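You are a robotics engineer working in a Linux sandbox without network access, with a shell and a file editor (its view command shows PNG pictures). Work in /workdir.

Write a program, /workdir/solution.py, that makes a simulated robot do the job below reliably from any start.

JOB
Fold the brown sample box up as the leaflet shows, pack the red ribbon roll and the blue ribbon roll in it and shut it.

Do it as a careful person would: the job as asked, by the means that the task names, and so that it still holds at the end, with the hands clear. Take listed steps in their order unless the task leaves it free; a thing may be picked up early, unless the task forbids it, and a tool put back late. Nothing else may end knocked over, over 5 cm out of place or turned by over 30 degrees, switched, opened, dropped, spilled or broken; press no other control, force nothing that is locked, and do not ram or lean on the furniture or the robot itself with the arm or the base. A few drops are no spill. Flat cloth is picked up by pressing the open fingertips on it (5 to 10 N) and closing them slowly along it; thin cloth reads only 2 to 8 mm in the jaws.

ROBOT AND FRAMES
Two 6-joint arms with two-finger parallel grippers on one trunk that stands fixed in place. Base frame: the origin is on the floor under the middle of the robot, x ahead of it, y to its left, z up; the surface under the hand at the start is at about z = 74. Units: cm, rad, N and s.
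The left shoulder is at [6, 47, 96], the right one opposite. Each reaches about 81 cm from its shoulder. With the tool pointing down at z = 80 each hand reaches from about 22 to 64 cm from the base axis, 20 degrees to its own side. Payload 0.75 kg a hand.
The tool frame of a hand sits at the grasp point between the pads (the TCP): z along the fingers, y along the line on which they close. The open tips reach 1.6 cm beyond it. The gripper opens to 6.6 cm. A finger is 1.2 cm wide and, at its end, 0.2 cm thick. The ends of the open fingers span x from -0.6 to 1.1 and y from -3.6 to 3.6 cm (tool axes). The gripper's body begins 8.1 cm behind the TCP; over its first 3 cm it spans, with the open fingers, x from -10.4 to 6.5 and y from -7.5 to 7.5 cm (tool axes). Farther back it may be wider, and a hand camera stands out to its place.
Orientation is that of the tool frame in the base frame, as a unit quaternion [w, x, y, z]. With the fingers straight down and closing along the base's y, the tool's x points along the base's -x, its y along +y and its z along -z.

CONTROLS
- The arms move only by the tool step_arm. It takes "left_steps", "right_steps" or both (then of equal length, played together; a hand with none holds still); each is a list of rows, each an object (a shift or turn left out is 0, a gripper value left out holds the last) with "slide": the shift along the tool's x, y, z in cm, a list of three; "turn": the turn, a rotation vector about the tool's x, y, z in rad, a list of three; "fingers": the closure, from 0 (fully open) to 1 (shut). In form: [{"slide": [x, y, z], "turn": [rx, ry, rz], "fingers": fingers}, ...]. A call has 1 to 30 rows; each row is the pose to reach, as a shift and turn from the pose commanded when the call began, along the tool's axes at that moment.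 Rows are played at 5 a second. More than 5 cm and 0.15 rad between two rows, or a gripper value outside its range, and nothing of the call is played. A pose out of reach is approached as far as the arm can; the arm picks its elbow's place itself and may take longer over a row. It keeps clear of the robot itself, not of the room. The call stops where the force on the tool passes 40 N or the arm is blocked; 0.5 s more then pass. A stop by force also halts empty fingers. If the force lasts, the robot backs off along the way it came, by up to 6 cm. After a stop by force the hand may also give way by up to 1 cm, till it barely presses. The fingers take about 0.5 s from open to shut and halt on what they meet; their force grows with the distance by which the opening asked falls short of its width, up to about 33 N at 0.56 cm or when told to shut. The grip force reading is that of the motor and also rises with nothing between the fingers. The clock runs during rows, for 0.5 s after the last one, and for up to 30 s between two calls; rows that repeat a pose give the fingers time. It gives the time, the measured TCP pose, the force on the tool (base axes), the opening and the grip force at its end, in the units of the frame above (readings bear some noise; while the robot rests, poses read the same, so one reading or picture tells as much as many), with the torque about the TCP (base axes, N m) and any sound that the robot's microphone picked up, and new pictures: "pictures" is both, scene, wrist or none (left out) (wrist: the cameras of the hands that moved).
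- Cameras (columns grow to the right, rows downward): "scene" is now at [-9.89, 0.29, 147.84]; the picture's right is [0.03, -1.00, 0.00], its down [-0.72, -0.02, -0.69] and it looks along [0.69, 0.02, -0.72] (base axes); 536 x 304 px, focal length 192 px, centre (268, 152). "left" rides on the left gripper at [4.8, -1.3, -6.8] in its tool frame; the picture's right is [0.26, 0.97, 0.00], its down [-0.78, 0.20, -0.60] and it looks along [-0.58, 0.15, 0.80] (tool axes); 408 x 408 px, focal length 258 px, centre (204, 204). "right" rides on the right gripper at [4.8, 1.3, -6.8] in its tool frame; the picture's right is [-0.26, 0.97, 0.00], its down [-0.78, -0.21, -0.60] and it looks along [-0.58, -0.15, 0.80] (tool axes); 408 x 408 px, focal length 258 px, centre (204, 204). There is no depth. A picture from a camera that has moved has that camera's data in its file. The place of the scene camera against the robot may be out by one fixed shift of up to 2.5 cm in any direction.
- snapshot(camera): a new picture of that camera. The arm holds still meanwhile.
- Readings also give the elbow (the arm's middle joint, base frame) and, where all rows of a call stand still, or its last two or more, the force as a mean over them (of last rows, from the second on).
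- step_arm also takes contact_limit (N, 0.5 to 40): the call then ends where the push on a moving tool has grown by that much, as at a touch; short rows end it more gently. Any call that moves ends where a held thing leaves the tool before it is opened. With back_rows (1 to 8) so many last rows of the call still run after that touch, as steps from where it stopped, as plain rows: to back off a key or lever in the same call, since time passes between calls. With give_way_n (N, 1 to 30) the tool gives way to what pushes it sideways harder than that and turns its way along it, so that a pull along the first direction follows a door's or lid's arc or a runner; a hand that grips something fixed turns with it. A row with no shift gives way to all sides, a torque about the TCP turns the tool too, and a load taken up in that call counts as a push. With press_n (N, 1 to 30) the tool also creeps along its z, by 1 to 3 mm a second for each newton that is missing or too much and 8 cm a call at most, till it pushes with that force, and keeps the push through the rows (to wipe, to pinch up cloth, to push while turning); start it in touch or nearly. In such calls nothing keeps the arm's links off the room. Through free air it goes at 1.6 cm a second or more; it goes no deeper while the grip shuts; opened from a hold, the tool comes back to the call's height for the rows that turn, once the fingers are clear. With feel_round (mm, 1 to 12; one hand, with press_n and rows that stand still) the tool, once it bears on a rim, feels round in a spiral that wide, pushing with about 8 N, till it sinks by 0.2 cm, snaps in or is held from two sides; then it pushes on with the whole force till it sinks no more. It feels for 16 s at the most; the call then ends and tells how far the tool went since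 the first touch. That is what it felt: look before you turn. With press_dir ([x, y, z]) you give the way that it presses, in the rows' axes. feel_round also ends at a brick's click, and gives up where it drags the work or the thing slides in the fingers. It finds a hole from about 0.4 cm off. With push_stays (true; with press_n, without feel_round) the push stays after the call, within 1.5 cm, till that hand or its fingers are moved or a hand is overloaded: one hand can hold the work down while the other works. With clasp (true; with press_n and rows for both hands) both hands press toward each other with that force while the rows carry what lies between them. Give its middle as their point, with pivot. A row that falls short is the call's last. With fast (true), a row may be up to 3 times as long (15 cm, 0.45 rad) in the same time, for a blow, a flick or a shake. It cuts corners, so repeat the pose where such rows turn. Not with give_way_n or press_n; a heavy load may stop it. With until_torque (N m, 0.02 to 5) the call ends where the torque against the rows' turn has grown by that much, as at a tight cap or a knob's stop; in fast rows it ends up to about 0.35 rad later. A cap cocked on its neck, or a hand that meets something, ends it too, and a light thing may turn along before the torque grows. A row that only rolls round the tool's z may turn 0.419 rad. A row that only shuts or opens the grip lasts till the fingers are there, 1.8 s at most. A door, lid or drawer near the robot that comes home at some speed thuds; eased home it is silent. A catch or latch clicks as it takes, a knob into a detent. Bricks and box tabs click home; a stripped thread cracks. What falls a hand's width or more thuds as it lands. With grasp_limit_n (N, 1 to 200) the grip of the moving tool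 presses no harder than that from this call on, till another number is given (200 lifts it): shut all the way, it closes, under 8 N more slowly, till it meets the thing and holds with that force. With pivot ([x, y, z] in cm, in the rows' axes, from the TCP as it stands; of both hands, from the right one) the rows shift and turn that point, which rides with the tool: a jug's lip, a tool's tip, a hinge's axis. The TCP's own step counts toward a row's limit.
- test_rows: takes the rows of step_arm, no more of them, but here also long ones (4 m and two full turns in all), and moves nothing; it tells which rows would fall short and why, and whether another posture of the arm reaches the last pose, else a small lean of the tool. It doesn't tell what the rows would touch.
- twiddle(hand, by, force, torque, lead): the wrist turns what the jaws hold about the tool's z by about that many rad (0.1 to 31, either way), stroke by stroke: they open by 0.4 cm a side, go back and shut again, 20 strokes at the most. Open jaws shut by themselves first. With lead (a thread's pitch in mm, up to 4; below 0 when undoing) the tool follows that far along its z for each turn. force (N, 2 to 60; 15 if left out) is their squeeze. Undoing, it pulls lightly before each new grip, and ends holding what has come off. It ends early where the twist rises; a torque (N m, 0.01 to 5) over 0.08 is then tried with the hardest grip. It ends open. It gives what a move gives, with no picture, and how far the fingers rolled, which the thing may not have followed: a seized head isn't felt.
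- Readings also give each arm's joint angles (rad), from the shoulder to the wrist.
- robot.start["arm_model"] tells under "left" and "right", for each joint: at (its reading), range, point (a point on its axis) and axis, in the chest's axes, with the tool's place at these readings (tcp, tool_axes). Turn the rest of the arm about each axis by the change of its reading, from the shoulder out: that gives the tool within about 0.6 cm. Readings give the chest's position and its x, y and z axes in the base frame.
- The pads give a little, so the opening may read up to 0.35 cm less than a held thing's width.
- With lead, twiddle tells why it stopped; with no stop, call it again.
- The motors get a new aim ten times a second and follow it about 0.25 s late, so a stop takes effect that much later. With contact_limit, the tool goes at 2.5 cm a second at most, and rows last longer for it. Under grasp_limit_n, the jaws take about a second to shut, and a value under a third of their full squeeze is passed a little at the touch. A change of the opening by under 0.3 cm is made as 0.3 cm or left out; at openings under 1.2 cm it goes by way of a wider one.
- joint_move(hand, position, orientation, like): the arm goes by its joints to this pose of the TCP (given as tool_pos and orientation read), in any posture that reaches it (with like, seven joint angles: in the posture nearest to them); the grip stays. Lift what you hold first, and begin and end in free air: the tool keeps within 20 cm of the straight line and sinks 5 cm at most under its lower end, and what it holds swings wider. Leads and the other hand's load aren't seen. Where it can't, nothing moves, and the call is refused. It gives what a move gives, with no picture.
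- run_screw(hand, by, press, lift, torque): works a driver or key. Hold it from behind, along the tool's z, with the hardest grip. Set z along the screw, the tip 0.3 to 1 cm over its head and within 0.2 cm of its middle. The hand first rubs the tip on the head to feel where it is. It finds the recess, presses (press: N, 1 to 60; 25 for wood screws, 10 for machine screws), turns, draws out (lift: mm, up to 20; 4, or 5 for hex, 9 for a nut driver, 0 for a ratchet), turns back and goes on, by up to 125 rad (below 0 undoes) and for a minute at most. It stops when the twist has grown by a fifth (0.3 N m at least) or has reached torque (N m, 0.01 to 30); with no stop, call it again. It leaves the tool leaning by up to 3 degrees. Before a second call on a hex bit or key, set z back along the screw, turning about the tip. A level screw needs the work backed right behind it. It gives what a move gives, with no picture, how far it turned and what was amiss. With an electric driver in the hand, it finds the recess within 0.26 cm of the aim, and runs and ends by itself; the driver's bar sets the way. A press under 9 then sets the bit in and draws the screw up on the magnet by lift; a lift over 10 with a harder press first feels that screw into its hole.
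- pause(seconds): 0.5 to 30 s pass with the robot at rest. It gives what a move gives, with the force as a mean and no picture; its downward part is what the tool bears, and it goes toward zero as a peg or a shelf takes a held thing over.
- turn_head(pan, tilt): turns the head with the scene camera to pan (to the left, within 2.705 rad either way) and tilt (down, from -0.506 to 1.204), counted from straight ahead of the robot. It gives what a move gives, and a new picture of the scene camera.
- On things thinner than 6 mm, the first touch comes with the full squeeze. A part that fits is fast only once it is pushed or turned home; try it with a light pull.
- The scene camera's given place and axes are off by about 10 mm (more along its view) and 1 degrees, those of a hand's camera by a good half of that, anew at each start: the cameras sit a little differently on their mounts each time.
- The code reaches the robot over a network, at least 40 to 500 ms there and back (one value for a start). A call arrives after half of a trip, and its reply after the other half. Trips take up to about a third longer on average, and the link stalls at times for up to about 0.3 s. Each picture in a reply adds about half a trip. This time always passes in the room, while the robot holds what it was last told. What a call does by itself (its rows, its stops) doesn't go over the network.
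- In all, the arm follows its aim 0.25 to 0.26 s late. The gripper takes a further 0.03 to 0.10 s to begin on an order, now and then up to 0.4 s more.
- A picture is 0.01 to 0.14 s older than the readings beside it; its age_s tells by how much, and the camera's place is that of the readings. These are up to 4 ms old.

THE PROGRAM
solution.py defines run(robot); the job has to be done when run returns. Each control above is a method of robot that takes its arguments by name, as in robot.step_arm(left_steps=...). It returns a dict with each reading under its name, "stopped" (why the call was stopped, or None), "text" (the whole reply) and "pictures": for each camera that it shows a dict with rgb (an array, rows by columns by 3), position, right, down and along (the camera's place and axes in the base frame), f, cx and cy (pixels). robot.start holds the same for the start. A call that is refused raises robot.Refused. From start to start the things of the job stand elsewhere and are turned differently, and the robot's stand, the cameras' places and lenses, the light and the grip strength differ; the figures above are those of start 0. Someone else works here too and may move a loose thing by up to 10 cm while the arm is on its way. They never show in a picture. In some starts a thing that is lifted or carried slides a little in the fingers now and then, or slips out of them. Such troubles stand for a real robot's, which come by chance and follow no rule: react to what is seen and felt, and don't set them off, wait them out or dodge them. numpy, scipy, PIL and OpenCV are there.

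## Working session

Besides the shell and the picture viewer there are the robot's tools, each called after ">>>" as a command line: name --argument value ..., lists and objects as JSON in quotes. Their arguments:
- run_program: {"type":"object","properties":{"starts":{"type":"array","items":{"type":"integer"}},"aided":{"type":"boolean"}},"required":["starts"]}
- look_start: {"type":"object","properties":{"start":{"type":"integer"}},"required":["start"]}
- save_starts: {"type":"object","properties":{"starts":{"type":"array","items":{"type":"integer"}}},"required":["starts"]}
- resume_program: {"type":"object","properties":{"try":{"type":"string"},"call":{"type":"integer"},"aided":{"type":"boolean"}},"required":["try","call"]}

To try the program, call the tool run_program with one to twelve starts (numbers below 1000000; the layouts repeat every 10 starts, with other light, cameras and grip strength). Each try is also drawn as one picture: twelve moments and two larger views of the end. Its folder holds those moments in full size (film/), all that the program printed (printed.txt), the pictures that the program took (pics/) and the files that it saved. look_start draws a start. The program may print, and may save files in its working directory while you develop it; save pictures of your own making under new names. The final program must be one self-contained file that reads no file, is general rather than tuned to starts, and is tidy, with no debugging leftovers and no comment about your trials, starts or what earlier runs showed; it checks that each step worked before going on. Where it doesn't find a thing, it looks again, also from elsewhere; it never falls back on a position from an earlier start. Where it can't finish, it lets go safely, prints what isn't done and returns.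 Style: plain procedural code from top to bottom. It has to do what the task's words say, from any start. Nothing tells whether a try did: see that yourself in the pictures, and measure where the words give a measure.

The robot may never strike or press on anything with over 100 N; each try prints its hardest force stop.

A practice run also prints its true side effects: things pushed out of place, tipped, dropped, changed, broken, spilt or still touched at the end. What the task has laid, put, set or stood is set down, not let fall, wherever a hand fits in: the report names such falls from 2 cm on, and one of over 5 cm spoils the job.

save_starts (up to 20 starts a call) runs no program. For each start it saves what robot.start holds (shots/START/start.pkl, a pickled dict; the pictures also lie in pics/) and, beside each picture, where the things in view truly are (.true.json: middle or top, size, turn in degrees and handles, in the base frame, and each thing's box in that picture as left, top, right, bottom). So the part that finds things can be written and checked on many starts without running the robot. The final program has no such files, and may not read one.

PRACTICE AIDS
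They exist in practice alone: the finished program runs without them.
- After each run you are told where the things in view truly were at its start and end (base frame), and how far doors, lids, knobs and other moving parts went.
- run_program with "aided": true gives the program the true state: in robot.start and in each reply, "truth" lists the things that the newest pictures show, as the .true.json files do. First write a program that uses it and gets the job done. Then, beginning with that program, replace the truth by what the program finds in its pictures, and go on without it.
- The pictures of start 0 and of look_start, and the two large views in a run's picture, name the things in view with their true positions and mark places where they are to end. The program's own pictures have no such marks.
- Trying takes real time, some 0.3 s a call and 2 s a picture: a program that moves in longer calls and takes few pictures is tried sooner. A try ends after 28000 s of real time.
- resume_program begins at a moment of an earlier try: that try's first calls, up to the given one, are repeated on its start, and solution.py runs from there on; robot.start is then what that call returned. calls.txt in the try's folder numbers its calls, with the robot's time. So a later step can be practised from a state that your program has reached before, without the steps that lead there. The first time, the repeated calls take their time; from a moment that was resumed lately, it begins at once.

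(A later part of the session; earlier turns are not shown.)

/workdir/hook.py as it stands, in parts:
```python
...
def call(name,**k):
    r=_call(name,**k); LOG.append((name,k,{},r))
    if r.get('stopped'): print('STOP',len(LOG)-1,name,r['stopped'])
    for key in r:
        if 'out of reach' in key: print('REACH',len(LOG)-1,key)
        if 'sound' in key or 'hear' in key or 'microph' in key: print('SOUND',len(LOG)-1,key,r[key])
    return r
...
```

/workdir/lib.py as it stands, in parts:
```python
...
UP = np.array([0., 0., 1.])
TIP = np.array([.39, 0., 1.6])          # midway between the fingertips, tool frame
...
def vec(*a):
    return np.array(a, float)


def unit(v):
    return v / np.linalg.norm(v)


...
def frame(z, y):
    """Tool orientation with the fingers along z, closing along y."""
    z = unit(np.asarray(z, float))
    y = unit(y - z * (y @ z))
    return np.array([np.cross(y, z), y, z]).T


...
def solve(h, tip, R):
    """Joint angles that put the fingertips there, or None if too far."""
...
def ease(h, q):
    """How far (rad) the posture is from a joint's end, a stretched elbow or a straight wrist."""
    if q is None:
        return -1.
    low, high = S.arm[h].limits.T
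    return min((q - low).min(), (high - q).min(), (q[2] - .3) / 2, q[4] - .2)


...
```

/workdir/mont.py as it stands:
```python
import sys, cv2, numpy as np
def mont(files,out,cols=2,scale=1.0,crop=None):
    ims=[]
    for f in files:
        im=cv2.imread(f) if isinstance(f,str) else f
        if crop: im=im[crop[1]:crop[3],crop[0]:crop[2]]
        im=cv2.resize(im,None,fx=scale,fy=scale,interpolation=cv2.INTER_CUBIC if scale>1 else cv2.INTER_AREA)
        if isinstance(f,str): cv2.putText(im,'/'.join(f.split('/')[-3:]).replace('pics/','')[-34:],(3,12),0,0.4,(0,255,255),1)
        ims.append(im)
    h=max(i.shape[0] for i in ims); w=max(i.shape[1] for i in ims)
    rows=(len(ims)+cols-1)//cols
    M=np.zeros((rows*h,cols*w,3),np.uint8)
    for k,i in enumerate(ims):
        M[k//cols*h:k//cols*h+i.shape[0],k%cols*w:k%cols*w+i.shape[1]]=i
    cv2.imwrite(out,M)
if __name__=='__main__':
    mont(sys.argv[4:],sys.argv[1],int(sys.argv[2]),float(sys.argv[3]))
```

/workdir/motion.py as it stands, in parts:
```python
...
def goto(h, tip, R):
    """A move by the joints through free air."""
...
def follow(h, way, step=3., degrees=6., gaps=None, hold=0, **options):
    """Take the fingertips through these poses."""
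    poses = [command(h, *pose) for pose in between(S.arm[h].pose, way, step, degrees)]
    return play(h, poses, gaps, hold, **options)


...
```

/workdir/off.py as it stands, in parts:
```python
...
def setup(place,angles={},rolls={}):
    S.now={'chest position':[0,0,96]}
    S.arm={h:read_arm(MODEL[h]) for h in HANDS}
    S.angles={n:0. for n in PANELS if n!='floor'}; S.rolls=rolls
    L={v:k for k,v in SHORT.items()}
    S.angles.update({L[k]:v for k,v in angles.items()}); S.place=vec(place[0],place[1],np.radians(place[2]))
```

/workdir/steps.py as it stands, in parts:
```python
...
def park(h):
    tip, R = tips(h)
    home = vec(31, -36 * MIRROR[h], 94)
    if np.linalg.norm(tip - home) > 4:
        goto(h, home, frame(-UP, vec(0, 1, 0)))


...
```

```bash
cd /workdir && cat box.py steps.py
```

```text
# ---------------------------------------------------------------- the box

def mirrored(half):
    return half + [(-x, y) for x, y in half[::-1]]


def make_panels():
    """The blank: x across, y towards the lid. Each panel has a parent, a point on its crease,
    the way it sticks out from there, and an outline."""
    panels = {
        'floor': (None, (0, 0), (0, 0), mirrored([(7.6, -8.15), (7.6, 8.15)])),
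        'front wall': ('floor', (0, -8.15), (0, -1), mirrored([(7.7, -13.1), (7.7, -8.15)])),
        'wall top': ('front wall', (0, -13.1), (0, -1), mirrored([(7.45, -13.75), (7.45, -13.1)])),
        'inner wall': ('wall top', (0, -13.75), (0, -1), mirrored([(7.1, -18.5), (7.39, -13.75)])),
        'back wall': ('floor', (0, 8.15), (0, 1), mirrored([(7.7, 8.15), (7.7, 13.05)])),
        'lid': ('back wall', (0, 13.05), (0, 1), mirrored([(7.3, 13.05), (7.3, 28.3)])),
        'lid flap': ('lid', (0, 28.3), (0, 1), mirrored([(6.82, 28.3), (5.55, 32.69)]))}
    for name, s in (('right', 1), ('left', -1)):
        side = name + ' side'
        for key, parent, crease, out, outline in (
                (side, 'floor', (7.6, 0), (1, 0), [(7.6, -7.85), (12.6, -7.85), (12.6, 7.85), (7.6, 7.85)]),
                (name + ' front ear', side, (10.15, -7.85), (0, -1),
                 [(7.9, -13.83), (11.41, -13.83), (12.4, -11.83), (12.4, -7.85), (7.9, -7.85)]),
                (name + ' back ear', side, (10.15, 7.85), (0, 1),
                 [(7.9, 7.85), (12.4, 7.85), (12.4, 11.58), (11.41, 13.58), (7.9, 13.58)]),
                (name + ' lid wing', 'lid', (7.3, 22.3), (1, 0),
                 [(7.3, 13.6), (8.2, 14.1), (9, 14.68), (10, 15.9), (11.32, 18.31), (11.32, 26.3), (7.3, 27.9)])):
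            panels[key] = (parent, (s * crease[0], crease[1]), (s * out[0], out[1]),
                           [(s * x, y) for x, y in outline][::s])
    for name, (parent, crease, out, outline) in panels.items():
        crease, out = vec(*crease, CARD / 2), vec(*out, 0)
        outline = np.array([(x, y, CARD / 2) for x, y in outline])
        panels[name] = SimpleNamespace(parent=parent, crease=crease, out=out, axis=np.cross(out, UP),
                                       outline=outline, width=((outline - crease) @ out).max())
    return panels


CARD = .3
SIDES = {1: 'right', -1: 'left'}
PANELS = make_panels()


def panel_frames(place, angles):
    """Turn and shift that take each panel from the flat blank to where it is."""
    frames = {'floor': (rz(place[2]), vec(place[0], place[1], TABLE))}
    for name, panel in PANELS.items():
        if panel.parent:
            R, p = frames[panel.parent]
            fold = about(panel.axis, angles[name])
            frames[name] = R @ fold, p + R @ (panel.crease - fold @ panel.crease)
    return frames


def at(x, y, z=0.):
    """A point given in the box's own axes."""
    return rz(S.place[2]) @ vec(x, y, z) + vec(S.place[0], S.place[1], TABLE)


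def way(x, y, z=0.):
    return rz(S.place[2]) @ vec(x, y, z)


def crease_of(name):
    """Middle of a panel's crease, its outward way when unfolded, and its axis."""
    panel = PANELS[name]
    R, p = panel_frames(S.place, S.angles)[panel.parent]
    return p + R @ panel.crease, R @ panel.out, R @ panel.axis


def work_balls(without=()):
    """Raised card edges and loose rolls, as balls."""
    points = []
    for name, (R, p) in panel_frames(S.place, S.angles).items():
        if name not in without:
            corners = PANELS[name].outline @ R.T + p
            for a, b in zip(corners, np.roll(corners, 1, 0)):
                points += list(np.linspace(a, b, int(np.linalg.norm(b - a) / 2) + 2))
    balls = [(*p, .2) for p in points if p[2] > TABLE + .8]
    return np.array(balls + [(*p, TABLE, 3.2) for p in S.rolls.values()] + [(0, 0, 0, 0)])


def comfort(h, poses, opening, obstacles, other=None):
    """The least margin (cm, or tenths of a rad) along these poses."""
    least, last = 9., None
    for pose in poses:
        q = solve(h, *pose)
        least = min(least, 10 * ease(h, q))
        if least < 0:
            return least
        if last is not None and np.abs(q - last).max() > 1.6:
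            return -1.
        last = q
        balls = arm_balls(h, q, opening)
        least = min(least, room_gap(balls), ball_gap(balls[balls[:, 3] > 1.85], obstacles))
        if other is not None:
            least = min(least, ball_gap(balls, other) - 1)
    return least


# ---------------------------------------------------------------- placing the work within reach

EASY = .8           # a plan with this margin needs no better place


def park(h):
    tip, R = tips(h)
    home = vec(31, -36 * MIRROR[h], 94)
    if np.linalg.norm(tip - home) > 4:
        goto(h, home, frame(-UP, vec(0, 1, 0)))


def approach(h, tip, R, opening, height=9., stop=1.):
    """From above down to just over that pose."""
    goto(h, tip + height * UP, R)
    return follow(h, [(tip + stop * UP, R)], 1.5, gaps=opening)


def leanings(h, point, leans, turns=(0, 90, 180, 270), side=0):
    """Orientations that point down, and by these angles away from the shoulder."""
    away = about(UP, side) @ unit((point - S.arm[h].shoulder) * (1, 1, 0))
    for lean in leans:
        for turn in turns:
            yield lean, about(np.cross(away, UP), lean) @ frame(-UP, about(UP, turn) @ away)


def haul(h, shift, press):
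    """Drag the pinned card along."""
    goal = tips(h)[0] + shift
    for _ in range(4):
        left = (goal - tips(h)[0]) * (1, 1, 0)
        far = np.linalg.norm(left)
        if far < .8:
            break
        slide(h, left * (1 + .5 / far), press, int(far / .9) + 2, hold=1)


def drag(shift):
    obstacles, choices = work_balls(), []
    for h in HANDS:
        for point in (at(0, 0, CARD), at(0, -3, CARD), at(0, 3, CARD), at(0, 20, CARD)):
            if point @ way(0, 1) < at(0, 8) @ way(0, 1) or S.angles['back wall'] + S.angles['lid'] < 5:
                for lean, R in leanings(h, point, (0, 15, 30)):
                    score = min(comfort(h, [(point, R)], 0, obstacles), 1.5,
                                comfort(h, [(point + shift, R)], 0, obstacles + (*shift, 0)))
                    choices.append((score - lean / 60 - np.linalg.norm(point - at(0, 0)) / 60, h, point, R))
    score, h, point, R = max(choices, key=lambda c: c[0])
    print('drag', shift, h, '%.1f' % score)
    park(OTHER[h])
    approach(h, point, R, 0)
    bear_down(h, 8)
    before = tips(h)[0]
    haul(h, shift, 8)
    S.place[:2] += (tips(h)[0] - before)[:2]
    lift(h, 9)
    return h


def arrange(planner, *arguments):
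    """A plan for the next piece of work; the box is dragged first if it lies awkwardly."""
    plan = planner(*arguments)
    if plan.score >= EASY:
        return plan
    place, best, shift = S.place.copy(), plan.score + .25, None
    grid = [vec(x, y, 0) for x in np.arange(-15, 16, 2.5) for y in np.arange(-15, 16, 2.5)]
    for step in sorted(grid, key=np.linalg.norm)[1:]:
        cost = np.linalg.norm(step) / 40
        if 1.5 - cost <= best:
            break
        if has_room(place, step):
            S.place = place + step
            score = planner(*arguments).score - cost
            if score > best:
                best, shift = score, step
    S.place = place
    if shift is not None:
        look(drag(shift))
        plan = planner(*arguments)
    return plan


def best_of(choices):
    return max(choices, key=lambda c: c.score)


# ---------------------------------------------------------------- raising a panel with one hand
# One fingertip pins the card inside the crease, the other takes the panel's edge, and the hand
# rolls about the first. Card springs back by a good third, so it takes several strokes.

PIN = 23            # N
ROLL = 36           # degrees


def rest_angle(bent):
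    return max(0., .64 * (bent - 10))


def astride(pin, R, out, axis, roll, opening):
    """The hand's pose with one fingertip on the pin point."""
    turn = about(axis, roll)
    return pin + turn @ out * opening / 2, turn @ R


def plan_stroke(name):
    crease, out, axis = crease_of(name)
    width, angle = PANELS[name].width, S.angles[name]
    if name == 'inner wall':
        crease, out, axis = crease_of('wall top')
        width, angle = width + .6, angle + S.angles['wall top']
    flat = angle < 4
    reach = width * np.cos(np.radians(angle)) + CARD / 2 * np.sin(np.radians(angle))
    room = .55 if flat else .7
    inside = min(FULL_GAP - room - reach, 1.5 if flat else width + .7)
    span = min(FULL_GAP, inside + max(reach, .5) + room)
    obstacles, choices = work_balls([name]), []
    for h in HANDS:
        for lean in range(-30, 31, 10):
            for along in (0,) if name == 'inner wall' else (-2, 0, 2):
                for flip in (1, -1):
                    R = about(out, lean) @ frame(-UP, flip * out)
                    pin = crease + along * axis - inside * out + CARD / 2 * UP
                    poses = (astride(pin - drift * out, R, out, axis, roll, g) for roll, g, drift in
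                             ((-5, span, -.5), (0, span, 1.5), (ROLL / 2, span - 1, 2), (ROLL + 2, 3, 3), (ROLL, 3, 0)))
                    score = min(comfort(h, poses, 4, obstacles), 1.5) - (lean / 40) ** 2 - abs(along) / 20
                    choices.append(SimpleNamespace(score=score, h=h, R=R, pin=pin, info=(lean, along, flip)))
    plan = best_of(choices)
    vars(plan).update(out=out, axis=axis, width=width, flat=flat, inside=inside, span=span)
    return plan


def stroke(name, furthest):
    plan = arrange(plan_stroke, name)
    h, R, out, axis, span, inside, flat = plan.h, plan.R, plan.out, plan.axis, plan.span, plan.inside, plan.flat
    arm = S.arm[h]
    print('stroke', name, '%.1f' % plan.score, h, plan.info, 'a %.1f' % inside)

    def finger(side, pose=None):
        tip, turned = pose or arm.pose
        return tip + side * turned @ R.T @ out * gap(h) / 2

    def rolled(pose):
        return np.degrees(np.arcsin((pose[1] @ R.T @ out)[2] / np.cross(axis, out)[2]))

    def moment():
        return S.now[h + '_moment'] @ axis

    def trace(path, press, hold=0):
        """Keep the pinning fingertip still through these rolls and openings."""
        point, lead = finger(-1), rolled(arm.pose) - rolled(tips(h))
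        poses = [astride(point, R, out, axis, roll + lead, g) for roll, g in path]
        return nudge(h, poses, press, [g for _, g in path], hold)

    park(OTHER[h])
    approach(h, *astride(plan.pin, R, out, axis, -5 if flat else 1, span), span)
    bear_down(h, PIN)
    if flat:
        first = moment()
        for _ in range(10):
            nudge(h, swing(h, finger(1), axis, .6, 1), PIN, hold=1)
            if moment() < first - .04 * PIN:
                break
    landed = finger(-1, tips(h))
    slide(h, -(.4 if flat else 1.4) * out, PIN, gaps=.62 * inside, hold=3, grasp_limit_n=13)
    start = finger(-1, tips(h))
    for _ in range(7):
        slide(h, -.8 * out, PIN, 3, hold=1)
        if (start - finger(-1, tips(h))) @ out > .3:
            break
    for _ in range(5):
        step = min(13, ROLL - rolled(tips(h)))
        if step < 2 or flat and gap(h) < plan.width - 1.5:
            break
        nudge(h, drifting(swing(h, finger(-1), axis, step, 1.5 if flat else 2.5), -.045 * step * out), PIN)
    back = []
    if furthest > 140 and inside > plan.width - .9:
        radius = inside * np.sin(np.radians(ROLL))
        for angle in np.radians(np.linspace(90 + ROLL, furthest, 9)[1:]):
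            across = inside + radius * np.cos(angle) + CARD / 2 * np.sin(angle)
            rise = radius * np.sin(angle) - CARD / 2 * np.cos(angle) - CARD / 2
            back.insert(0, (np.degrees(np.arctan2(rise, across)), np.hypot(rise, across)))
        trace(back[::-1], PIN + 4, 10)
        brief(h, 'LS RS LFE LBE RFE RBE LW RW FL', 'scene')
        back = back[1::2]
    else:
        nudge(h, press=PIN, hold=10)
    print('   t%.0f g%.2f' % (rolled(tips(h)), gap(h)))
    slide(h, 1.5 * out, 7, hold=1)
    trace(back + list(np.linspace(back[-1] if back else (rolled(tips(h)), gap(h)), (3, span), 17)[1:]), 7)
    haul(h, out * ((landed - finger(-1, tips(h))) @ out), 7)
    lift(h, 9)
    return h


# ---------------------------------------------------------------- sliding the box by a standing side

def plan_carry(goal):
    start, obstacles, choices = S.place.copy(), work_balls(), []
    turn = (goal[2] - start[2] + np.pi) % (2 * np.pi) - np.pi
    for h in HANDS:
        for side in SIDES:
            for y in (-3, 3):
                for lean in (-30, -15, 0, 15, 30):
                    for flip in (1, -1):
                        tip, R = at(7.9 * side, y, 2.3), about(way(1, 0), lean) @ frame(-UP, way(flip, 0))
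                        poses = [(rz(k * turn) @ (tip - at(0, 0)) + at(0, 0) + k * (goal - start) * (1, 1, 0),
                                  rz(k * turn) @ R) for k in np.linspace(0, 1, 4)]
                        score = min(comfort(h, poses[:1], 4, obstacles), comfort(h, poses, 4, obstacles[-1:]), 1.5)
                        choices.append(SimpleNamespace(score=score - (lean / 60) ** 2, h=h, poses=poses))
    return best_of(choices)


def carry(goal):
    plan = plan_carry(goal)
    h = plan.h
    print('carry', h, '%.1f' % plan.score)
    park(OTHER[h])
    approach(h, *plan.poses[0], 4, stop=0)
    nudge(h, gaps=0, hold=4, grasp_limit_n=20)
    follow(h, plan.poses[1:], .8, 3, hold=1)
    nudge(h, gaps=3, hold=2)
    S.place = goal.copy()
    follow(h, [(plan.poses[-1][0] + 9 * UP, plan.poses[-1][1])], 1.5)
    return h
```

```bash
cd /workdir && cat front.py hook.py x5.py
```

```text
# ---------------------------------------------------------------- work with one hand holding the floor down

FINGERS = np.array([(x * (.62 + .1 * d) - .13, y * (.21 + .43 * d), -d)     # shut, from their tip
                    for d in np.arange(0, 6.1, .5) for x in (-1, 1) for y in (-1, 1)])


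def girth(R, normal, height):
    """How far the shut fingers stand out from their tip that way, up to a height above it."""
    points = FINGERS @ R.T
    return (points[points[:, 2] <= height] @ normal).max()


def plan_hold(h, end):
    """Shut fingers on the floor, leaning away from the end of the box that is worked on."""
    obstacles, choices = work_balls(), []
    for point in (at(x, -4.5 * end, CARD) for x in (-.5, .5)):
        for side in (-40, 0, 40):
            for lean, R in leanings(h, point, (20, 32, 44), side=side):
                score = min(comfort(h, [(point, R)], 0, obstacles), 1.5)
                if score > 0:
                    balls = arm_balls(h, solve(h, point, R), 0)
                    into = ((balls[:, :3] - at(0, 0)) @ way(0, end) + balls[:, 3]).max()
                    choices.append(SimpleNamespace(score=score - max(into + 3, 0) / 12 - lean / 400, ease=score, h=h,
                                                   point=point, R=R, balls=balls, info=(lean, side, round(into, 1))))
    return best_of(choices + [SimpleNamespace(score=-9)])


def hold_down(hold):
    approach(hold.h, hold.point, hold.R, 0)
    bear_down(hold.h, PIN)
    nudge(hold.h, press=PIN, hold=2, push_stays=True)


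def let_up(h):
    home = unit((S.arm[h].shoulder - tips(h)[0]) * (1, 1, 0))
    slide(h, -.05 * (PIN - 6) * home, 6, 3, hold=1)
    lift(h, 9)


def plan_push(hold, end, path):
    """The other hand's best orientation for a way of its shut fingertips."""
    h, obstacles, choices = OTHER[hold.h], work_balls(), []
    for lean in (10, 25, 40):
        for tilt in (-30, -15, 0, 15, 30):
            for flip in (1, -1):
                poses = path(lambda t: about(way(-end, 0), lean) @ about(way(0, 1), t) @ frame(-UP, way(0, flip)), tilt)
                score = min(comfort(h, poses[::2], 0, obstacles, hold.balls), 1.5) - (tilt / 80) ** 2 - lean / 200
                choices.append(SimpleNamespace(score=score, h=h, poses=poses, info=(lean, tilt, flip)))
    return best_of(choices)


def strive(h, tip, R, opening=0., tries=1, most=4., **options):
    """Move against a resistance: the aim is led on by as much as the soft arm stays behind.
    Returns how far short the fingertips end."""
    arm = S.arm[h]
    for _ in range(tries):
        part = between(arm.pose, [(tip + arm.lead, R)], .6, 4)
        gaps = np.linspace(arm.gap, opening, len(part) + 1)[1:]
        if not play(h, [command(h, *pose) for pose in part], gaps, 0, **options):
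            return np.inf
        short = tip - tips(h)[0]
        arm.lead = arm.lead + short - np.clip(short, -.25, .25)
        arm.lead *= most / max(most, np.linalg.norm(arm.lead))
        if np.linalg.norm(short) < .5:
            break
    return np.linalg.norm(short)


def push_along(plan, back, most, names=''):
    """Come down at the first pose, go through the others, ease off to one of them and rise."""
    h = plan.h
    approach(h, *plan.poses[0], 0, stop=0)
    for k, pose in enumerate(plan.poses[1:], 1):
        if strive(h, *pose, tries=3 if pose is plan.poses[-1] else 1, most=most) > 1.8:
            print('blocked', k)
            break
    brief(h, names, 'scene')
    way_back = plan.poses[back:k][::-1] if k > back else plan.poses[:k][::-1]
    tip, R = way_back[-1]
    follow(h, way_back, .6)
    follow(h, [(tip + 9 * UP, R)], 1.5)


def plan_ear(hold, side, end):
    """The hand leans outwards at first: pushed high up, the side would tip in and ground the ear."""
    name = SIDES[side] + (' back ear' if end > 0 else ' front ear')
    corner, inward, outward = at(7.6 * side, 7.85 * end, 1.2), way(-side, 0), way(0, end)
    leaning = 5 * max(np.cos(np.radians(S.angles[SIDES[side] + ' side'])), 0)

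    def path(turned, tilt):
        poses = []
        for k, angle in enumerate(np.radians(np.linspace(S.angles[name], 156, 9))):
            R = turned(tilt)
            normal = inward * np.cos(angle) - outward * np.sin(angle)
            off = girth(R, normal, 3.6) + CARD / 2 + (k == 0) * (1.2 + leaning * abs(np.cos(angle)))
            poses.append((corner + 3.7 * (outward * np.cos(angle) + inward * np.sin(angle)) - off * normal, R))
        return poses

    return plan_push(hold, end, path)


def plan_side(hold, side, end, furthest):
    """Push a side in, or out if it stands steeper than that."""
    crease, out = at(7.6 * side, 3.5 * end, CARD / 2), way(side, 0)
    first = S.angles[SIDES[side] + ' side']
    sense = np.sign(furthest - first)

    def path(turned, tilt):
        R, poses = turned(tilt), []
        for k, angle in enumerate(np.radians(np.linspace(first, furthest, int(abs(furthest - first) / 14) + 2))):
            normal = sense * (UP * np.cos(angle) - out * np.sin(angle))
            off = girth(R, normal, 1.5) + CARD / 2 + (k == 0) * 1.4
            poses.append((crease + 3.6 * (out * np.cos(angle) + UP * np.sin(angle)) - off * normal, R))
        return poses

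    return plan_push(hold, end, path)


# The leading fingertip's way (y, z), with the hand's lean and opening.
RAISE = [(-20.5, .8, -45, 0), (-17.3, 1, -45, 0), (-15, 2.6, -45, 0), (-13.4, 4, -45, 0), (-11.5, 5.2, -45, 3.5),
         (-9.2, 6.3, -45, 6.5)]
ROLL_OVER = [(-6.8, 7.6, -42, 6.5), (-5.2, 7, -36, 6.5), (-4.6, 5.6, -30, 5.6), (-4.7, 4.3, -23, 4.1),
             (-5.2, 3.3, -16, 3.2), (-6.2, 2.4, -7, 2), (-7.3, 2, 0, .9)]


def plan_front(hold):
    """One finger pushes the inner wall up, over and down; the other comes down outside the front wall."""
    h, path = OTHER[hold.h], RAISE + ROLL_OVER
    obstacles, choices = work_balls(['front wall', 'wall top', 'inner wall']), []
    inward, axis = way(0, 1), way(-1, 0)
    for tilt in range(-30, 31, 10):
        for flip in (1, -1):
            R = about(inward, tilt) @ frame(-UP, flip * inward)
            poses = [astride(at(0, y, z), R, -inward, axis, lean, g) for y, z, lean, g in path]
            score = min(comfort(h, poses, 2, obstacles, hold.balls), 1.5) - (tilt / 60) ** 2
            choices.append(SimpleNamespace(score=score, h=h, poses=poses, gaps=[p[3] for p in path], info=(tilt, flip)))
    return best_of(choices)


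def plan_end(end):
    choices = []
    for h in HANDS:
        hold = plan_hold(h, end)
        if hold.score > -9:
            parts = [plan_ear(hold, side, end) for side in SIDES] + [plan_side(hold, side, end, 149 if end > 0 else 92) for side in SIDES] + ([plan_front(hold)] if end < 0 else [])
            choices.append(SimpleNamespace(score=min(hold.ease, *(p.score for p in parts)), hold=hold, parts=parts))
    return best_of(choices + [SimpleNamespace(score=-9)])


def fold_front(work):
    h = work.h
    approach(h, *work.poses[0], 0, stop=0)
    for k in range(1, len(work.poses)):
        strive(h, *work.poses[k], work.gaps[k], 3, grasp_limit_n=200)
        if k > 4: brief(h, 'FW WT IW LS RS LFE RFE', 'scene'); print('    ', S.arm[h].lead @ rz(S.place[2]))
    nudge(h, gaps=0, hold=4)
    brief(h, 'FW WT IW LS RS LFE RFE', 'scene')
    nudge(h, gaps=3, hold=2)
    brief(h, 'FW WT IW LS RS LFE RFE', 'scene')
    lift(h, 9)


# ================================================================ dev hook
import pickle
np.set_printoptions(precision=2, suppress=True, linewidth=170)
MODEL={'left': {'at': [0.52255, -0.24312, 0.0, 1.9628, 0.00017, 1.4392, 0.51924], 'range': [[-3.05433, 3.05433], [-1.81514, 1.22173], [0.0, 0.0], [0.03491, 3.10669], [-3.05433, 3.05433], [-1.8326, 2.19911], [-3.05433, 3.05433]], 'point': [[6.0, 47.0, -4.8], [6.0, 47.0, 0.0], [6.0, 47.0, 0.0], [4.75, 47.72, 30.55], [21.89, 37.85, 27.59], [30.46, 32.91, 26.1], [30.3, 33.0, 15.63]], 'axis': [[0.0, 0.0, -1.0], [0.4992, 0.8665, 0.0], [0.0, 0.0, 0.0], [0.4992, 0.8665, 0.0], [-0.8569, 0.4936, 0.1483], [0.4991, 0.8665, -0.0002], [0.015, -0.0084, 0.9999]], 'slides': [False, False, False, False, False, False, False], 'tcp': [30.17, 33.08, 6.13], 'tool_axes': [[-0.9999, 0.0025, 0.0142], [0.0026, 1.0, 0.0084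], [-0.0142, 0.0084, -0.9999]]}, 'right': {'at': [-0.36739, 0.10577, 0.0, 1.87797, -0.00052, 1.18525, -0.36477], 'range': [[-3.05433, 3.05433], [-1.81514, 1.22173], [0.0, 0.0], [0.03491, 3.10669], [-3.05433, 3.05433], [-1.8326, 2.19911], [-3.05433, 3.05433]], 'point': [[6.0, -47.0, -4.81], [6.0, -47.0, 0.0], [6.0, -47.0, 0.0], [14.48, -50.26, 29.2], [31.58, -56.84, 21.18], [40.13, -60.13, 17.16], [39.86, -60.04, 6.69]], 'axis': [[0.0, 0.0, 1.0], [0.3591, 0.9333, 0.0], [0.0, 0.0, 0.0], [0.3591, 0.9333, 0.0], [0.8548, -0.329, -0.4013], [0.3589, 0.9334, -0.0005], [-0.0258, 0.0094, -0.9996]], 'slides': [False, False, False, False, False, False, False], 'tcp': [39.62, -59.95, -2.8], 'tool_axes': [[-0.9997, 0.0031, 0.025], [0.0033, 1.0, 0.0093], [-0.025, 0.0094, -0.9996]]}}
LOG=[]
SHORT={'left side':'LS','right side':'RS','left front ear':'LFE','right front ear':'RFE','left back ear':'LBE','right back ear':'RBE','front wall':'FW','wall top':'WT','inner wall':'IW','back wall':'BW','lid':'LID','left lid wing':'LW','right lid wing':'RW','lid flap':'FL'}
_call=call
def call(name,**k):
    r=_call(name,**k); LOG.append((name,k,{},r))
    if r.get('stopped'): print('STOP',len(LOG)-1,name,r['stopped'])
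    for key in r:
        if 'out of reach' in key: print('REACH',len(LOG)-1,key)
        if 'sound' in key or 'hear' in key or 'microph' in key: print('SOUND',len(LOG)-1,key,r[key])
    return r
def truth(*cams):
    return {t['name'].replace('brown sample box','').strip():t for cam in cams or ['scene'] for t in call('snapshot',camera=cam).get('truth',[])}
def tr(tag='',*cams,use=True):
    T=truth(*cams); b=T.get('',{})
    if use:
        if b: S.place=vec(*b['centre'][:2],np.radians(b['yaw']))
        S.angles.update({n:T[n]['now'] for n in SHORT if n in T})
    print(tag,len(LOG)-1,'box',b.get('centre'),b.get('yaw'),b.get('tilt'),' '.join(f"{SHORT[n]}={T[n]['now']:.0f}" for n in SHORT if n in T and abs(T[n]['now'])>.5),'|',*[SHORT[n] for n in SHORT if n not in T and abs(S.angles[n])>.5])
    return T
def inbox(p): return rz(S.place[2]).T@(p-at(0,0))
def rept(h,tag=''):
    p,R=tips(h); c,Rc=S.arm[h].pose; B=rz(S.place[2])
    print(tag,h[0],'tip',inbox(p),'err',B.T@(p-c),np.degrees(B.T@rotvec(R@Rc.T)).round(1),'F',(B.T@vec(*S.now[h+'_force'])).round(0),'gap',gap(h))
def begin(robot):
    S.robot,S.now=robot,robot.start; LOG.append(('start',{},{},robot.start))
    S.now.setdefault('chest position',[0,0,96])
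    S.arm={h:read_arm(robot.start.get('arm_model',MODEL)[h]) for h in HANDS}
    S.arm['left'].offset=np.radians([0.09,0.5,-1.1,-0.65,2.07,0.04]); S.arm['right'].offset=np.radians([1.,-0.64,0.74,-1.52,-1.13,0.02])
    S.angles={n:0. for n in PANELS if n!='floor'}; S.rolls={}
    for h in HANDS:
        take_stock(h); S.arm[h].gap=gap(h)
def run(robot):
    begin(robot)
    try: test()
    finally: pickle.dump(LOG,open('log.pkl','wb'))
def look(h):
    old=dict(S.angles); T=truth(h,'scene'); b=T.get('',{})
    if b: S.place=vec(*b['centre'][:2],np.radians(b['yaw']))
    S.angles.update({n:T[n]['now'] for n in SHORT if n in T})
    print('  look',len(LOG)-1,S.place[:2].round(1),round(np.degrees(S.place[2])),*[f"{SHORT[n]}={S.angles[n]:.0f}" for n in SHORT if abs(S.angles[n]-old[n])>1.2])
def has_room(place,step):
    p=place+step
    return 32<p[0]<48 and -22<p[1]<8
def brief(h,names,*cams):
    T=truth(h,*cams); p,R=tips(h); L={v:k for k,v in SHORT.items()}
    print(len(LOG)-1,inbox(p).round(1),'g%.1f'%gap(h),(rz(S.place[2]).T@vec(*S.now[h+'_force'])).round(0),'t',T.get('',{}).get('tilt'),*['%s=%.0f'%(n,T[L[n]]['now']) for n in names.split() if L[n] in T])
ALL='LS RS LFE RFE LBE RBE FW'
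def test():
    S.angles.update({'left side':84,'right side':89,'right front ear':-25,'right back ear':-25,'inner wall':32,'left front ear':-9,'left back ear':-9})
    S.rolls={1:vec(35.3,30),2:vec(47.2,32.2)}
    tr('start','right','scene')
    hold=SimpleNamespace(h='left',balls=arm_balls('left',joints('left'),0)); h='right'
    for side in SIDES:
        q=plan_side(hold,side,1,68); print(q.info); push_along(q,0,2,ALL); look(h)
        q=plan_ear(hold,side,1); print(q.info); push_along(q,4,2,ALL); look(h)
    park(h); let_up(hold.h)
    p=plan_end(-1); hold=p.hold; h=OTHER[hold.h]
    print('%.1f'%p.score,hold.h,hold.info)
    park(h); hold_down(hold); look(hold.h)
    for side in SIDES:
        q=plan_ear(hold,side,-1); print(q.info); push_along(q,4,2,ALL); look(h)
    for side in SIDES:
        q=plan_side(hold,side,-1,95); print(q.info); push_along(q,0,2,ALL); look(h)
    if min(S.angles['left front ear'],S.angles['right front ear'])<60: return
    fold_front(plan_front(hold))
    let_up(hold.h); look(h)
```

```bash
cd /workdir && cat off.py o1.py mk.sh vw.py lg.py | head -120; ls runs | tail -5; tail -3 runs/041_start1/calls.txt
```

```text
# offline planner checks
import sys,pickle
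exec(open('solution.py').read().split('def test():')[0])
def setup(place,angles={},rolls={}):
    S.now={'chest position':[0,0,96]}
    S.arm={h:read_arm(MODEL[h]) for h in HANDS}
    S.angles={n:0. for n in PANELS if n!='floor'}; S.rolls=rolls
    L={v:k for k,v in SHORT.items()}
    S.angles.update({L[k]:v for k,v in angles.items()}); S.place=vec(place[0],place[1],np.radians(place[2]))
from off import *
import time
for place in [(34.2,-13.1,-156),(38,-5,-156),(40,-2,180)]:
    setup(place,dict(LS=81,RS=89,IW=32,RFE=-25,RBE=-25))
    for end in (1,-1):
        t=time.time();p=plan_end(end)
        print(place,end,'%.2f'%p.score,*( (p.hold.h,p.hold.info[:2],'%.1f'%p.hold.ease,[(round(float(q.score),1),q.info) for q in p.parts]) if p.score>-9 else ()),'%.2fs'%(time.time()-t))
#!/bin/sh
cat lib.py motion.py box.py steps.py front.py hook.py $1 > solution.py && python -c "import ast;ast.parse(open('solution.py').read())"
import sys,glob,cv2,numpy as np
from mont import mont
# vw.py run cols scale crop(x0,y0,x1,y1 or -) ids...
d=[x for x in sorted(glob.glob('/workdir/runs/*')) if x.split('/')[-1].startswith('%03d'%int(sys.argv[1]))][0]
cols=int(sys.argv[2]); sc=float(sys.argv[3]); crop=None if sys.argv[4]=='-' else [int(v) for v in sys.argv[4].split(',')]
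fs=sorted(glob.glob(d+'/pics/*.png'),key=lambda f:int(f.split('/')[-1].split('_')[0]))
if len(sys.argv)==5: print([f.split('/')[-1][:-4] for f in fs]); sys.exit()
ims=[]
for i in sys.argv[5:]:
    for f in fs:
        if int(f.split('/')[-1].split('_')[0])==int(i):
            im=cv2.imread(f)
            if crop: im=im[crop[1]:crop[3],crop[0]:crop[2]]
            im=cv2.resize(im,None,fx=sc,fy=sc,interpolation=cv2.INTER_CUBIC); cv2.putText(im,i,(3,14),0,.5,(0,255,255),1); ims.append(im)
mont(ims,'v/a.png',cols,1)
import sys,glob
from off import *
def load(n): return pickle.load(open([d for d in sorted(glob.glob('runs/*')) if d.split('/')[-1].startswith('%03d'%n)][0]+'/log.pkl','rb'))
if __name__=='__main__':
    n,h,a,b=int(sys.argv[1]),{'l':'left','r':'right'}[sys.argv[2]],int(sys.argv[3]),int(sys.argv[4])
    L=load(n); setup((0,0,0))
    S.arm['left'].offset=np.radians([0.09,0.5,-1.1,-0.65,2.07,0.04]); S.arm['right'].offset=np.radians([1.,-0.64,0.74,-1.52,-1.13,0.02])
    for i,(name,k,_,r) in enumerate(L[:b+1]):
        for t in r.get('truth',[]):
            if t['name']=='brown sample box' and i<=a: S.place=vec(*t['centre'][:2],np.radians(t['yaw']))
        if i>=a and 't' in r and name!='snapshot':
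            S.now=r; p,R=tips(h); B=rz(S.place[2]); g=gap(h)
            print(i,name[:5],len(k.get(h+'_steps',[])),'p%s'%round(k.get('press_n',0)),inbox(p+R[:,1]*g/2).round(1),inbox(p-R[:,1]*g/2).round(1),'z',np.degrees(np.arcsin((B.T@R[:,2])[:2])).round(0),'g%.1f'%g,'G%.0f'%r[h+'_grip_force'],'F',(B.T@vec(*r[h+'_force'])).round(0),'STOP' if r.get('stopped') else '')
039_start1
040_start1
041_start1
042_start1
043_start1
359 624.6 s step_arm
360 624.8 s snapshot
361 625.2 s snapshot
```

```bash
cd /workdir && cat x6.py; cat runs/043_start1/printed.txt | cut -c1-220 | head -70
```

```text
def test():
    S.angles.update({'left side':84,'right side':89,'right front ear':-25,'right back ear':-25,'inner wall':32})
    tr('start','right','scene')
    hold=SimpleNamespace(h='left',balls=arm_balls('left',joints('left'),0))
    q=plan_ear(hold,1,1); h='right'; print(q.info)
    approach(h,*q.poses[0],0,stop=0)
    for k,pose in enumerate(between(q.poses[0],q.poses[1:4],.55,9)):
        strive(h,*pose,most=1)
        brief(h,'RS RBE BW','scene')
    print(np.degrees(np.arcsin(tips(h)[1][:,2]@rz(S.place[2]))))
start 2 box [38.6, -3.2, 74.1] -180.0 0 LS=84 RS=88 LFE=-9 RFE=-25 LBE=-9 RBE=-25 IW=32 |
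(10, 0, 1)
10 [7.6 3.9 4. ] g0.0 [-10.  -6.  -4.] t 0 LS=84 RS=78 LFE=-9 RFE=-23 LBE=-9 RBE=-23 FW=0
  look 14 [38.4 -3.4] -180 RS=78 RFE=-23 RBE=-23
(10, 0, 1)
28 [4.5 4.8 1.5] g0.0 [-5. -6. -4.] t 0 LS=84 RS=99 LFE=-8 RFE=-23 LBE=-8 RBE=-1 FW=0
  look 32 [41.2 -2.6] -166 RS=89 RBE=-1
(10, 15, 1)
38 [-8.   3.4  3.6] g0.0 [13.  4.  2.] t 0 LS=72 RS=89 LFE=-8 RFE=-23 LBE=-8 RBE=-1 FW=0
  look 42 [41.2 -2.6] -166 LS=72
(10, 15, 1)
blocked 4
50 [-5.9 12.6  2. ] g0.0 [-14.   3.  -0.] t 1 LS=127 RS=89 LFE=-8 RFE=-23 LBE=10 RBE=-1 FW=2
  look 54 [40.8 -2.9] -169 LS=84 LBE=2
0.4 right (32, 40, np.float64(-3.6))
  look 67 [40.6 -1.7] -168
(10, 0, 1)
81 [ 4.3 -4.9  1.4] g0.0 [-4. 10. -4.] t 0 LS=84 RS=96 LFE=-8 RFE=3 RBE=-1 FW=-0
  look 85 [43.9 -2.6] 178 RFE=3
(10, 15, 1)
blocked 4
93 [ -6.1 -12.4   1.6] g0.0 [-14.  -1.  -2.] t 1 LS=124 RS=89 LFE=10 RFE=3 RBE=-1 FW=-5
  look 97 [43.4 -2.3] -180 LFE=2 LBE=-1
(10, 0, 1)
102 [ 8.2 -3.4  3.8] g0.0 [ 6. -8.  2.] t 0 LS=84 RS=96 LFE=2 RFE=3 RBE=-1 FW=-0
  look 106 [43.4 -2.2] -180
(25, 15, 1)
111 [-9.2 -3.8  3.7] g0.0 [-12.   8.  -4.] t 0 LS=96 RS=89 LFE=2 RFE=3 LBE=-1 RBE=-1 FW=0
  look 115 [43.4 -2.2] -180 LS=72
```

```bash
cd /workdir && cat runs/042_start1/printed.txt | cut -c1-160 | head -24; python vw.py 42 1 1 - | cut -c1-600; python lg.py 43 r 14 30
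```

```text
start 2 box [38.6, -3.2, 74.1] -180.0 0 LS=84 RS=88 LFE=-9 RFE=-25 LBE=-9 RBE=-25 IW=32 |
(10, 0, -1)
7 [11.5 10.4  0.9] g0.0 [1. 2. 2.] t 0 RS=88 RBE=-25 BW=0
10 [10.7 10.2  1.6] g0.0 [ 0.  1. -5.] t 0 RS=88 RBE=-25 BW=0
13 [10.5 10.9  0.8] g0.0 [1. 1. 3.] t 0 RS=88 BW=0
16 [ 9.9 10.7  1.5] g0.0 [ 2.  0. -5.] t 0 RS=88 RBE=-12 BW=0
19 [ 9.7 11.4  0.9] g0.0 [ 0. -2.  2.] t 0 RS=88 RBE=-8 BW=0
22 [ 8.9 11.2  1.3] g0.0 [4. 5. 1.] t 0 RS=88 RBE=-1 BW=0
25 [ 8.8 11.6  1. ] g0.0 [-1. -3. -0.] t 0 RS=90 RBE=-0 BW=0
28 [ 8.1 11.5  1.4] g0.0 [5. 5. 2.] t 0 RS=97 RBE=2 BW=0
31 [ 7.6 11.3  1.3] g0.0 [4. 3. 4.] t 0 RS=99 RBE=12 BW=0
34 [ 7.6 11.2  1.2] g0.0 [5. 0. 4.] t 0 RS=99 RBE=12 BW=-0
37 [ 7.1 11.9  1. ] g0.0 [7. 4. 3.] t 0 RS=101 RBE=12 BW=-0
40 [ 6.3 11.9  1. ] g0.0 [11.  7.  4.] t 0 RS=102 RBE=12 BW=-1
43 [ 6.2 11.3  1.1] g0.0 [11.  7.  2.] t 0 RS=104 RBE=12 BW=-1
[ -7.87  -9.1  -77.93]
['401_scene', '402_right', '403_scene', '407_right', '408_scene', '410_right', '411_scene', '413_right', '414_scene', '416_right', '417_scene', '419_right', '420_scene', '422_right', '423_scene', '425_right', '426_scene', '428_right', '429_scene', '431_right', '432_scene', '434_right', '435_scene', '437_right', '438_scene', '440_right', '441_scene', '443_right', '444_scene']
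15 joint 0 p0 [12.7  9.6 10.3] [12.7  9.6 10.3] z [ -0. -10.] g0.0 G4 F [-5. -6. -2.] 
16 step_ 6 p0 [12.8 10.   1. ] [12.8 10.   1. ] z [  0. -10.] g0.0 G4 F [0. 0. 2.] 
17 step_ 8 p0 [ 8.9 11.5  1.1] [ 8.9 11.5  1.1] z [  0. -10.] g0.0 G4 F [5. 3. 3.] 
18 step_ 3 p0 [ 7.7 11.7  1.1] [ 7.7 11.7  1.1] z [  1. -10.] g0.0 G4 F [5. 4. 2.] 
19 step_ 3 p0 [ 6.8 11.5  0.9] [ 6.8 11.5  0.9] z [ 1. -9.] g0.0 G4 F [11.  7.  3.] 
20 step_ 4 p0 [ 5.1 10.8  0.8] [ 5.1 10.8  0.8] z [ 1. -9.] g0.0 G4 F [12.  9.  5.] 
21 step_ 3 p0 [4.1 9.9 0.8] [4.1 9.9 0.8] z [ 2. -8.] g0.0 G4 F [13. 15.  8.] 
22 step_ 4 p0 [3.6 8.9 0.7] [3.6 8.9 0.7] z [ 2. -8.] g0.0 G4 F [15. 22. 10.] 
23 step_ 4 p0 [4.2 5.  1.4] [4.2 5.  1.4] z [ 1. -9.] g0.0 G4 F [11. 10.  4.] 
24 step_ 2 p0 [4.2 4.9 1.5] [4.2 4.9 1.5] z [ 0. -9.] g0.0 G4 F [-5. -6. -4.] 
25 step_ 1 p0 [4.2 4.9 1.6] [4.2 4.9 1.6] z [ -0. -10.] g0.0 G4 F [-5. -6. -3.] 
26 step_ 1 p0 [4.5 4.8 1.5] [4.5 4.8 1.5] z [ -0. -10.] g0.0 G4 F [-5. -6. -4.] 
29 step_ 12 p0 [ 4.8 10.5  1.2] [ 4.8 10.5  1.2] z [ -0. -10.] g0.0 G4 F [-5. -5. -4.] 
30 step_ 6 p0 [ 4.7 10.6 10.2] [ 4.7 10.6 10.2] z [ -0. -10.] g0.0 G4 F [ 1. -1. -4.] 
```

```bash
cd /workdir && cat > x7.py <<'E'
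def test():
    view=vec(.58,.15,-.8); tip=vec(40,0,87)
    park('right')
    RL=frame(-UP,vec(0,1,0))
    cam=tip-19*view+vec(0,-3,0)
    goto('left',cam-RL@vec(4.8,-1.3,-6.8)+RL@TIP,RL)
    z=unit(vec(0,1,0)-view*view[1])
    for y,g in ((view,0),(np.cross(view,z),3)):
        best=max((frame(z,s*y) for s in (1,-1)),key=lambda R:ease('right',solve('right',tip,R))+R[2,0]*-.1)
        print(ease('right',solve('right',tip,best)),best)
        goto('right',tip-8*z,best); follow('right',[(tip,best)],gaps=g,hold=3)
        call('snapshot',camera='left')
        follow('right',[(tip-10*z,best)])
E
./mk.sh x7.py
```

```text
(no output)
```

>>> run_program --starts '[1]' --aided true

```text
start 1: the program crashed; ended at 2 s after 1 calls; force stops 0; side effects: none; picture: runs/044_start1/film.png
truly, at the start (base frame, cm): brown sample box middle [45.9, 3.9, 74.1], turned -178.0 degrees; ribbon roll middle [35.3, 30.0, 74.9], turned -91.0 degrees; brown sample box inside top [45.9, 3.8, 74.3], turned -178.0 degrees; ribbon roll middle [47.2, 32.2, 74.9], turned -73.0 degrees; brown sample box right front ear middle [35.4, 14.3, 74.1], turned to -0.0 degrees (shut 90.0, open 0.0); brown sample box inner wall middle [45.3, 20.1, 74.1], turned to 0.0 degrees (shut 90.0, open 0.0); brown sample box wall top middle [45.4, 17.3, 74.1], turned to -0.0 degrees (shut 90.0, open 0.0); brown sample box front wall middle [45.5, 14.6, 74.1], turned to -0.0 degrees (shut 90.0, open 0.0); brown sample box lid flap middle [47.2, -26.4, 74.1], turned to 0.0 degrees (shut 90.0, open 0.0); brown sample box right side middle [35.8, 3.5, 74.1], turned to -0.0 degrees (shut 90.0, open 0.0); brown sample box left front ear middle [55.6, 15.1, 74.1], turned to -0.0 degrees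 (shut 90.0, open 0.0); loom cam middle [45.8, -99.5, 74.6], turned 25.0 degrees
truly, at the end (base frame, cm): brown sample box middle [45.9, 3.9, 74.1], turned -178.0 degrees; ribbon roll middle [35.3, 30.0, 74.9], turned -91.0 degrees; brown sample box inside top [45.9, 3.8, 74.3], turned -178.0 degrees; ribbon roll middle [47.2, 32.2, 74.9], turned -73.0 degrees; brown sample box lid flap middle [47.2, -26.4, 74.1], turned to 0.0 degrees (shut 90.0, open 0.0); brown sample box right lid wing middle [37.7, -17.5, 74.1], turned to 0.0 degrees (shut 90.0, open 0.0); brown sample box lid middle [46.8, -16.8, 74.1], turned to 0.0 degrees (shut 90.0, open 0.0); brown sample box right front ear middle [35.4, 14.3, 74.1], turned to -0.0 degrees (shut 90.0, open 0.0); brown sample box inner wall middle [45.3, 20.1, 74.1], turned to 0.0 degrees (shut 90.0, open 0.0); brown sample box wall top middle [45.4, 17.3, 74.1], turned to -0.0 degrees (shut 90.0, open 0.0); brown sample box right back ear middle [36.3, -7.0, 74.1], turned to 0.0 degrees (shut 90.0, open 0.0); brown sample box front wall middle [45.5, 14.6, 74.1], turned to -0.0 degrees (shut 90.0, open 0.0); brown sample box left lid wing middle [55.9, -16.7, 74.1], turned to 0.0 degrees (shut 90.0, open 0.0); brown sample box back wall middle [46.4, -6.7, 74.1], turned to -0.0 degrees (shut 90.0, open 0.0); brown sample box right side middle [35.8, 3.5, 74.1], turned to -0.0 degrees (shut 90.0, open 0.0); brown sample box left front ear middle [55.6, 15.1, 74.1], turned to -0.0 degrees (shut 90.0, open 0.0)
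truly, parts that move: brown sample box right front ear turns from 90 (shut) to 0 (open) degrees: -0 at the start, -0 to -0 on the way, -0 at the end; brown sample box inner wall turns from 90 (shut) to 0 (open) degrees: 0 at the start, 0 to 0 on the way, 0 at the end; brown sample box wall top turns from 90 (shut) to 0 (open) degrees: -0 at the start, -0 to -0 on the way, -0 at the end; brown sample box front wall turns from 90 (shut) to 0 (open) degrees: -0 at the start, -0 to -0 on the way, -0 at the end; brown sample box lid flap turns from 90 (shut) to 0 (open) degrees: 0 at the start, 0 to 0 on the way, 0 at the end; brown sample box right side turns from 90 (shut) to 0 (open) degrees: -0 at the start, -0 to -0 on the way, -0 at the end; brown sample box left front ear turns from 90 (shut) to 0 (open) degrees: -0 at the start, -0 to -0 on the way, -0 at the end; brown sample box right lid wing turns from 90 (shut) to 0 (open) degrees: 0 at the start, 0 to 0 on the way, 0 at the end
Traceback (most recent call last):
  File "solution.py", line 819, in run
    try: test()
         ~~~~^^
  File "solution.py", line 837, in test
    goto('left',cam-RL@vec(4.8,-1.3,-6.8)+RL@TIP,RL)
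    ~~~~^^^^^^^^^^^^^^^^^^^^^^^^^^^^^^^^^^^^^^^^^^^^
  File "solution.py", line 206, in goto
    arm.sent = p, turned = command(h, tip, R)
                           ~~~~~~~^^^^^^^^^^^
  File "solution.py", line 196, in command
    raise GiveUp('a place is out of reach of the %s arm' % h)
<run_path>.GiveUp: a place is out of reach of the left arm
```

```bash
cd /workdir && sed -i 's/tip=vec(40,0,87)/tip=vec(40,15,87)/' x7.py && ./mk.sh x7.py && python - <<'E'
from off import *
setup((0,0,0))
view=vec(.58,.15,-.8); tip=vec(40,15,87);RL=frame(-UP,vec(0,1,0));cam=tip-19*view+vec(0,-3,0)
print(ease('left',solve('left',cam-RL@vec(4.8,-1.3,-6.8)+RL@TIP,RL)))
z=unit(vec(0,1,0)-view*view[1])
for y in (view,np.cross(view,z)):
    print([ (ease('right',solve('right',tip-k*z,frame(z,s*y)))) for s in (1,-1) for k in (0,10)])
E
```

```text
0.5530976313784972
[np.float64(0.04653701584012082), np.float64(0.18818955052258812), np.float64(0.04347718340233753), np.float64(0.18969362607568985)]
[np.float64(0.029858239590316193), np.float64(0.17591551464905808), np.float64(0.006968303586651015), np.float64(-0.026115241956860658)]
```

```bash
cd /workdir && python - <<'E'
from off import *
setup((0,0,0))
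view=vec(.58,.15,-.8);RL=frame(-UP,vec(0,1,0))
for tip in (vec(40,10,87),vec(42,8,86),vec(38,8,86)):
  cam=tip-19*view+vec(0,-3,0)
  print(tip,'%.2f'%ease('left',solve('left',cam-RL@vec(4.8,-1.3,-6.8)+RL@TIP,RL)))
  z=unit(vec(0,1,0)-view*view[1])
  for y in (view,np.cross(view,z)):
    print([ round(float(ease('right',solve('right',tip-k*z,frame(z,s*y)))),2) for s in (1,-1) for k in (0,10)])
E
sed -i 's/tip=vec(40,15,87)/tip=vec(42,8,86)/; s/+R\[2,0\]\*-.1//' x7.py && ./mk.sh x7.py
```

```text
[40. 10. 87.] 0.43
[0.16, 0.25, 0.16, 0.25]
[0.14, 0.24, -0.08, 0.03]
[42.  8. 86.] 0.35
[0.13, 0.21, 0.13, 0.21]
[0.11, 0.2, -0.07, 0.01]
[38.  8. 86.] 0.42
[0.2, 0.27, 0.2, 0.27]
[0.19, 0.26, 0.01, 0.12]
```

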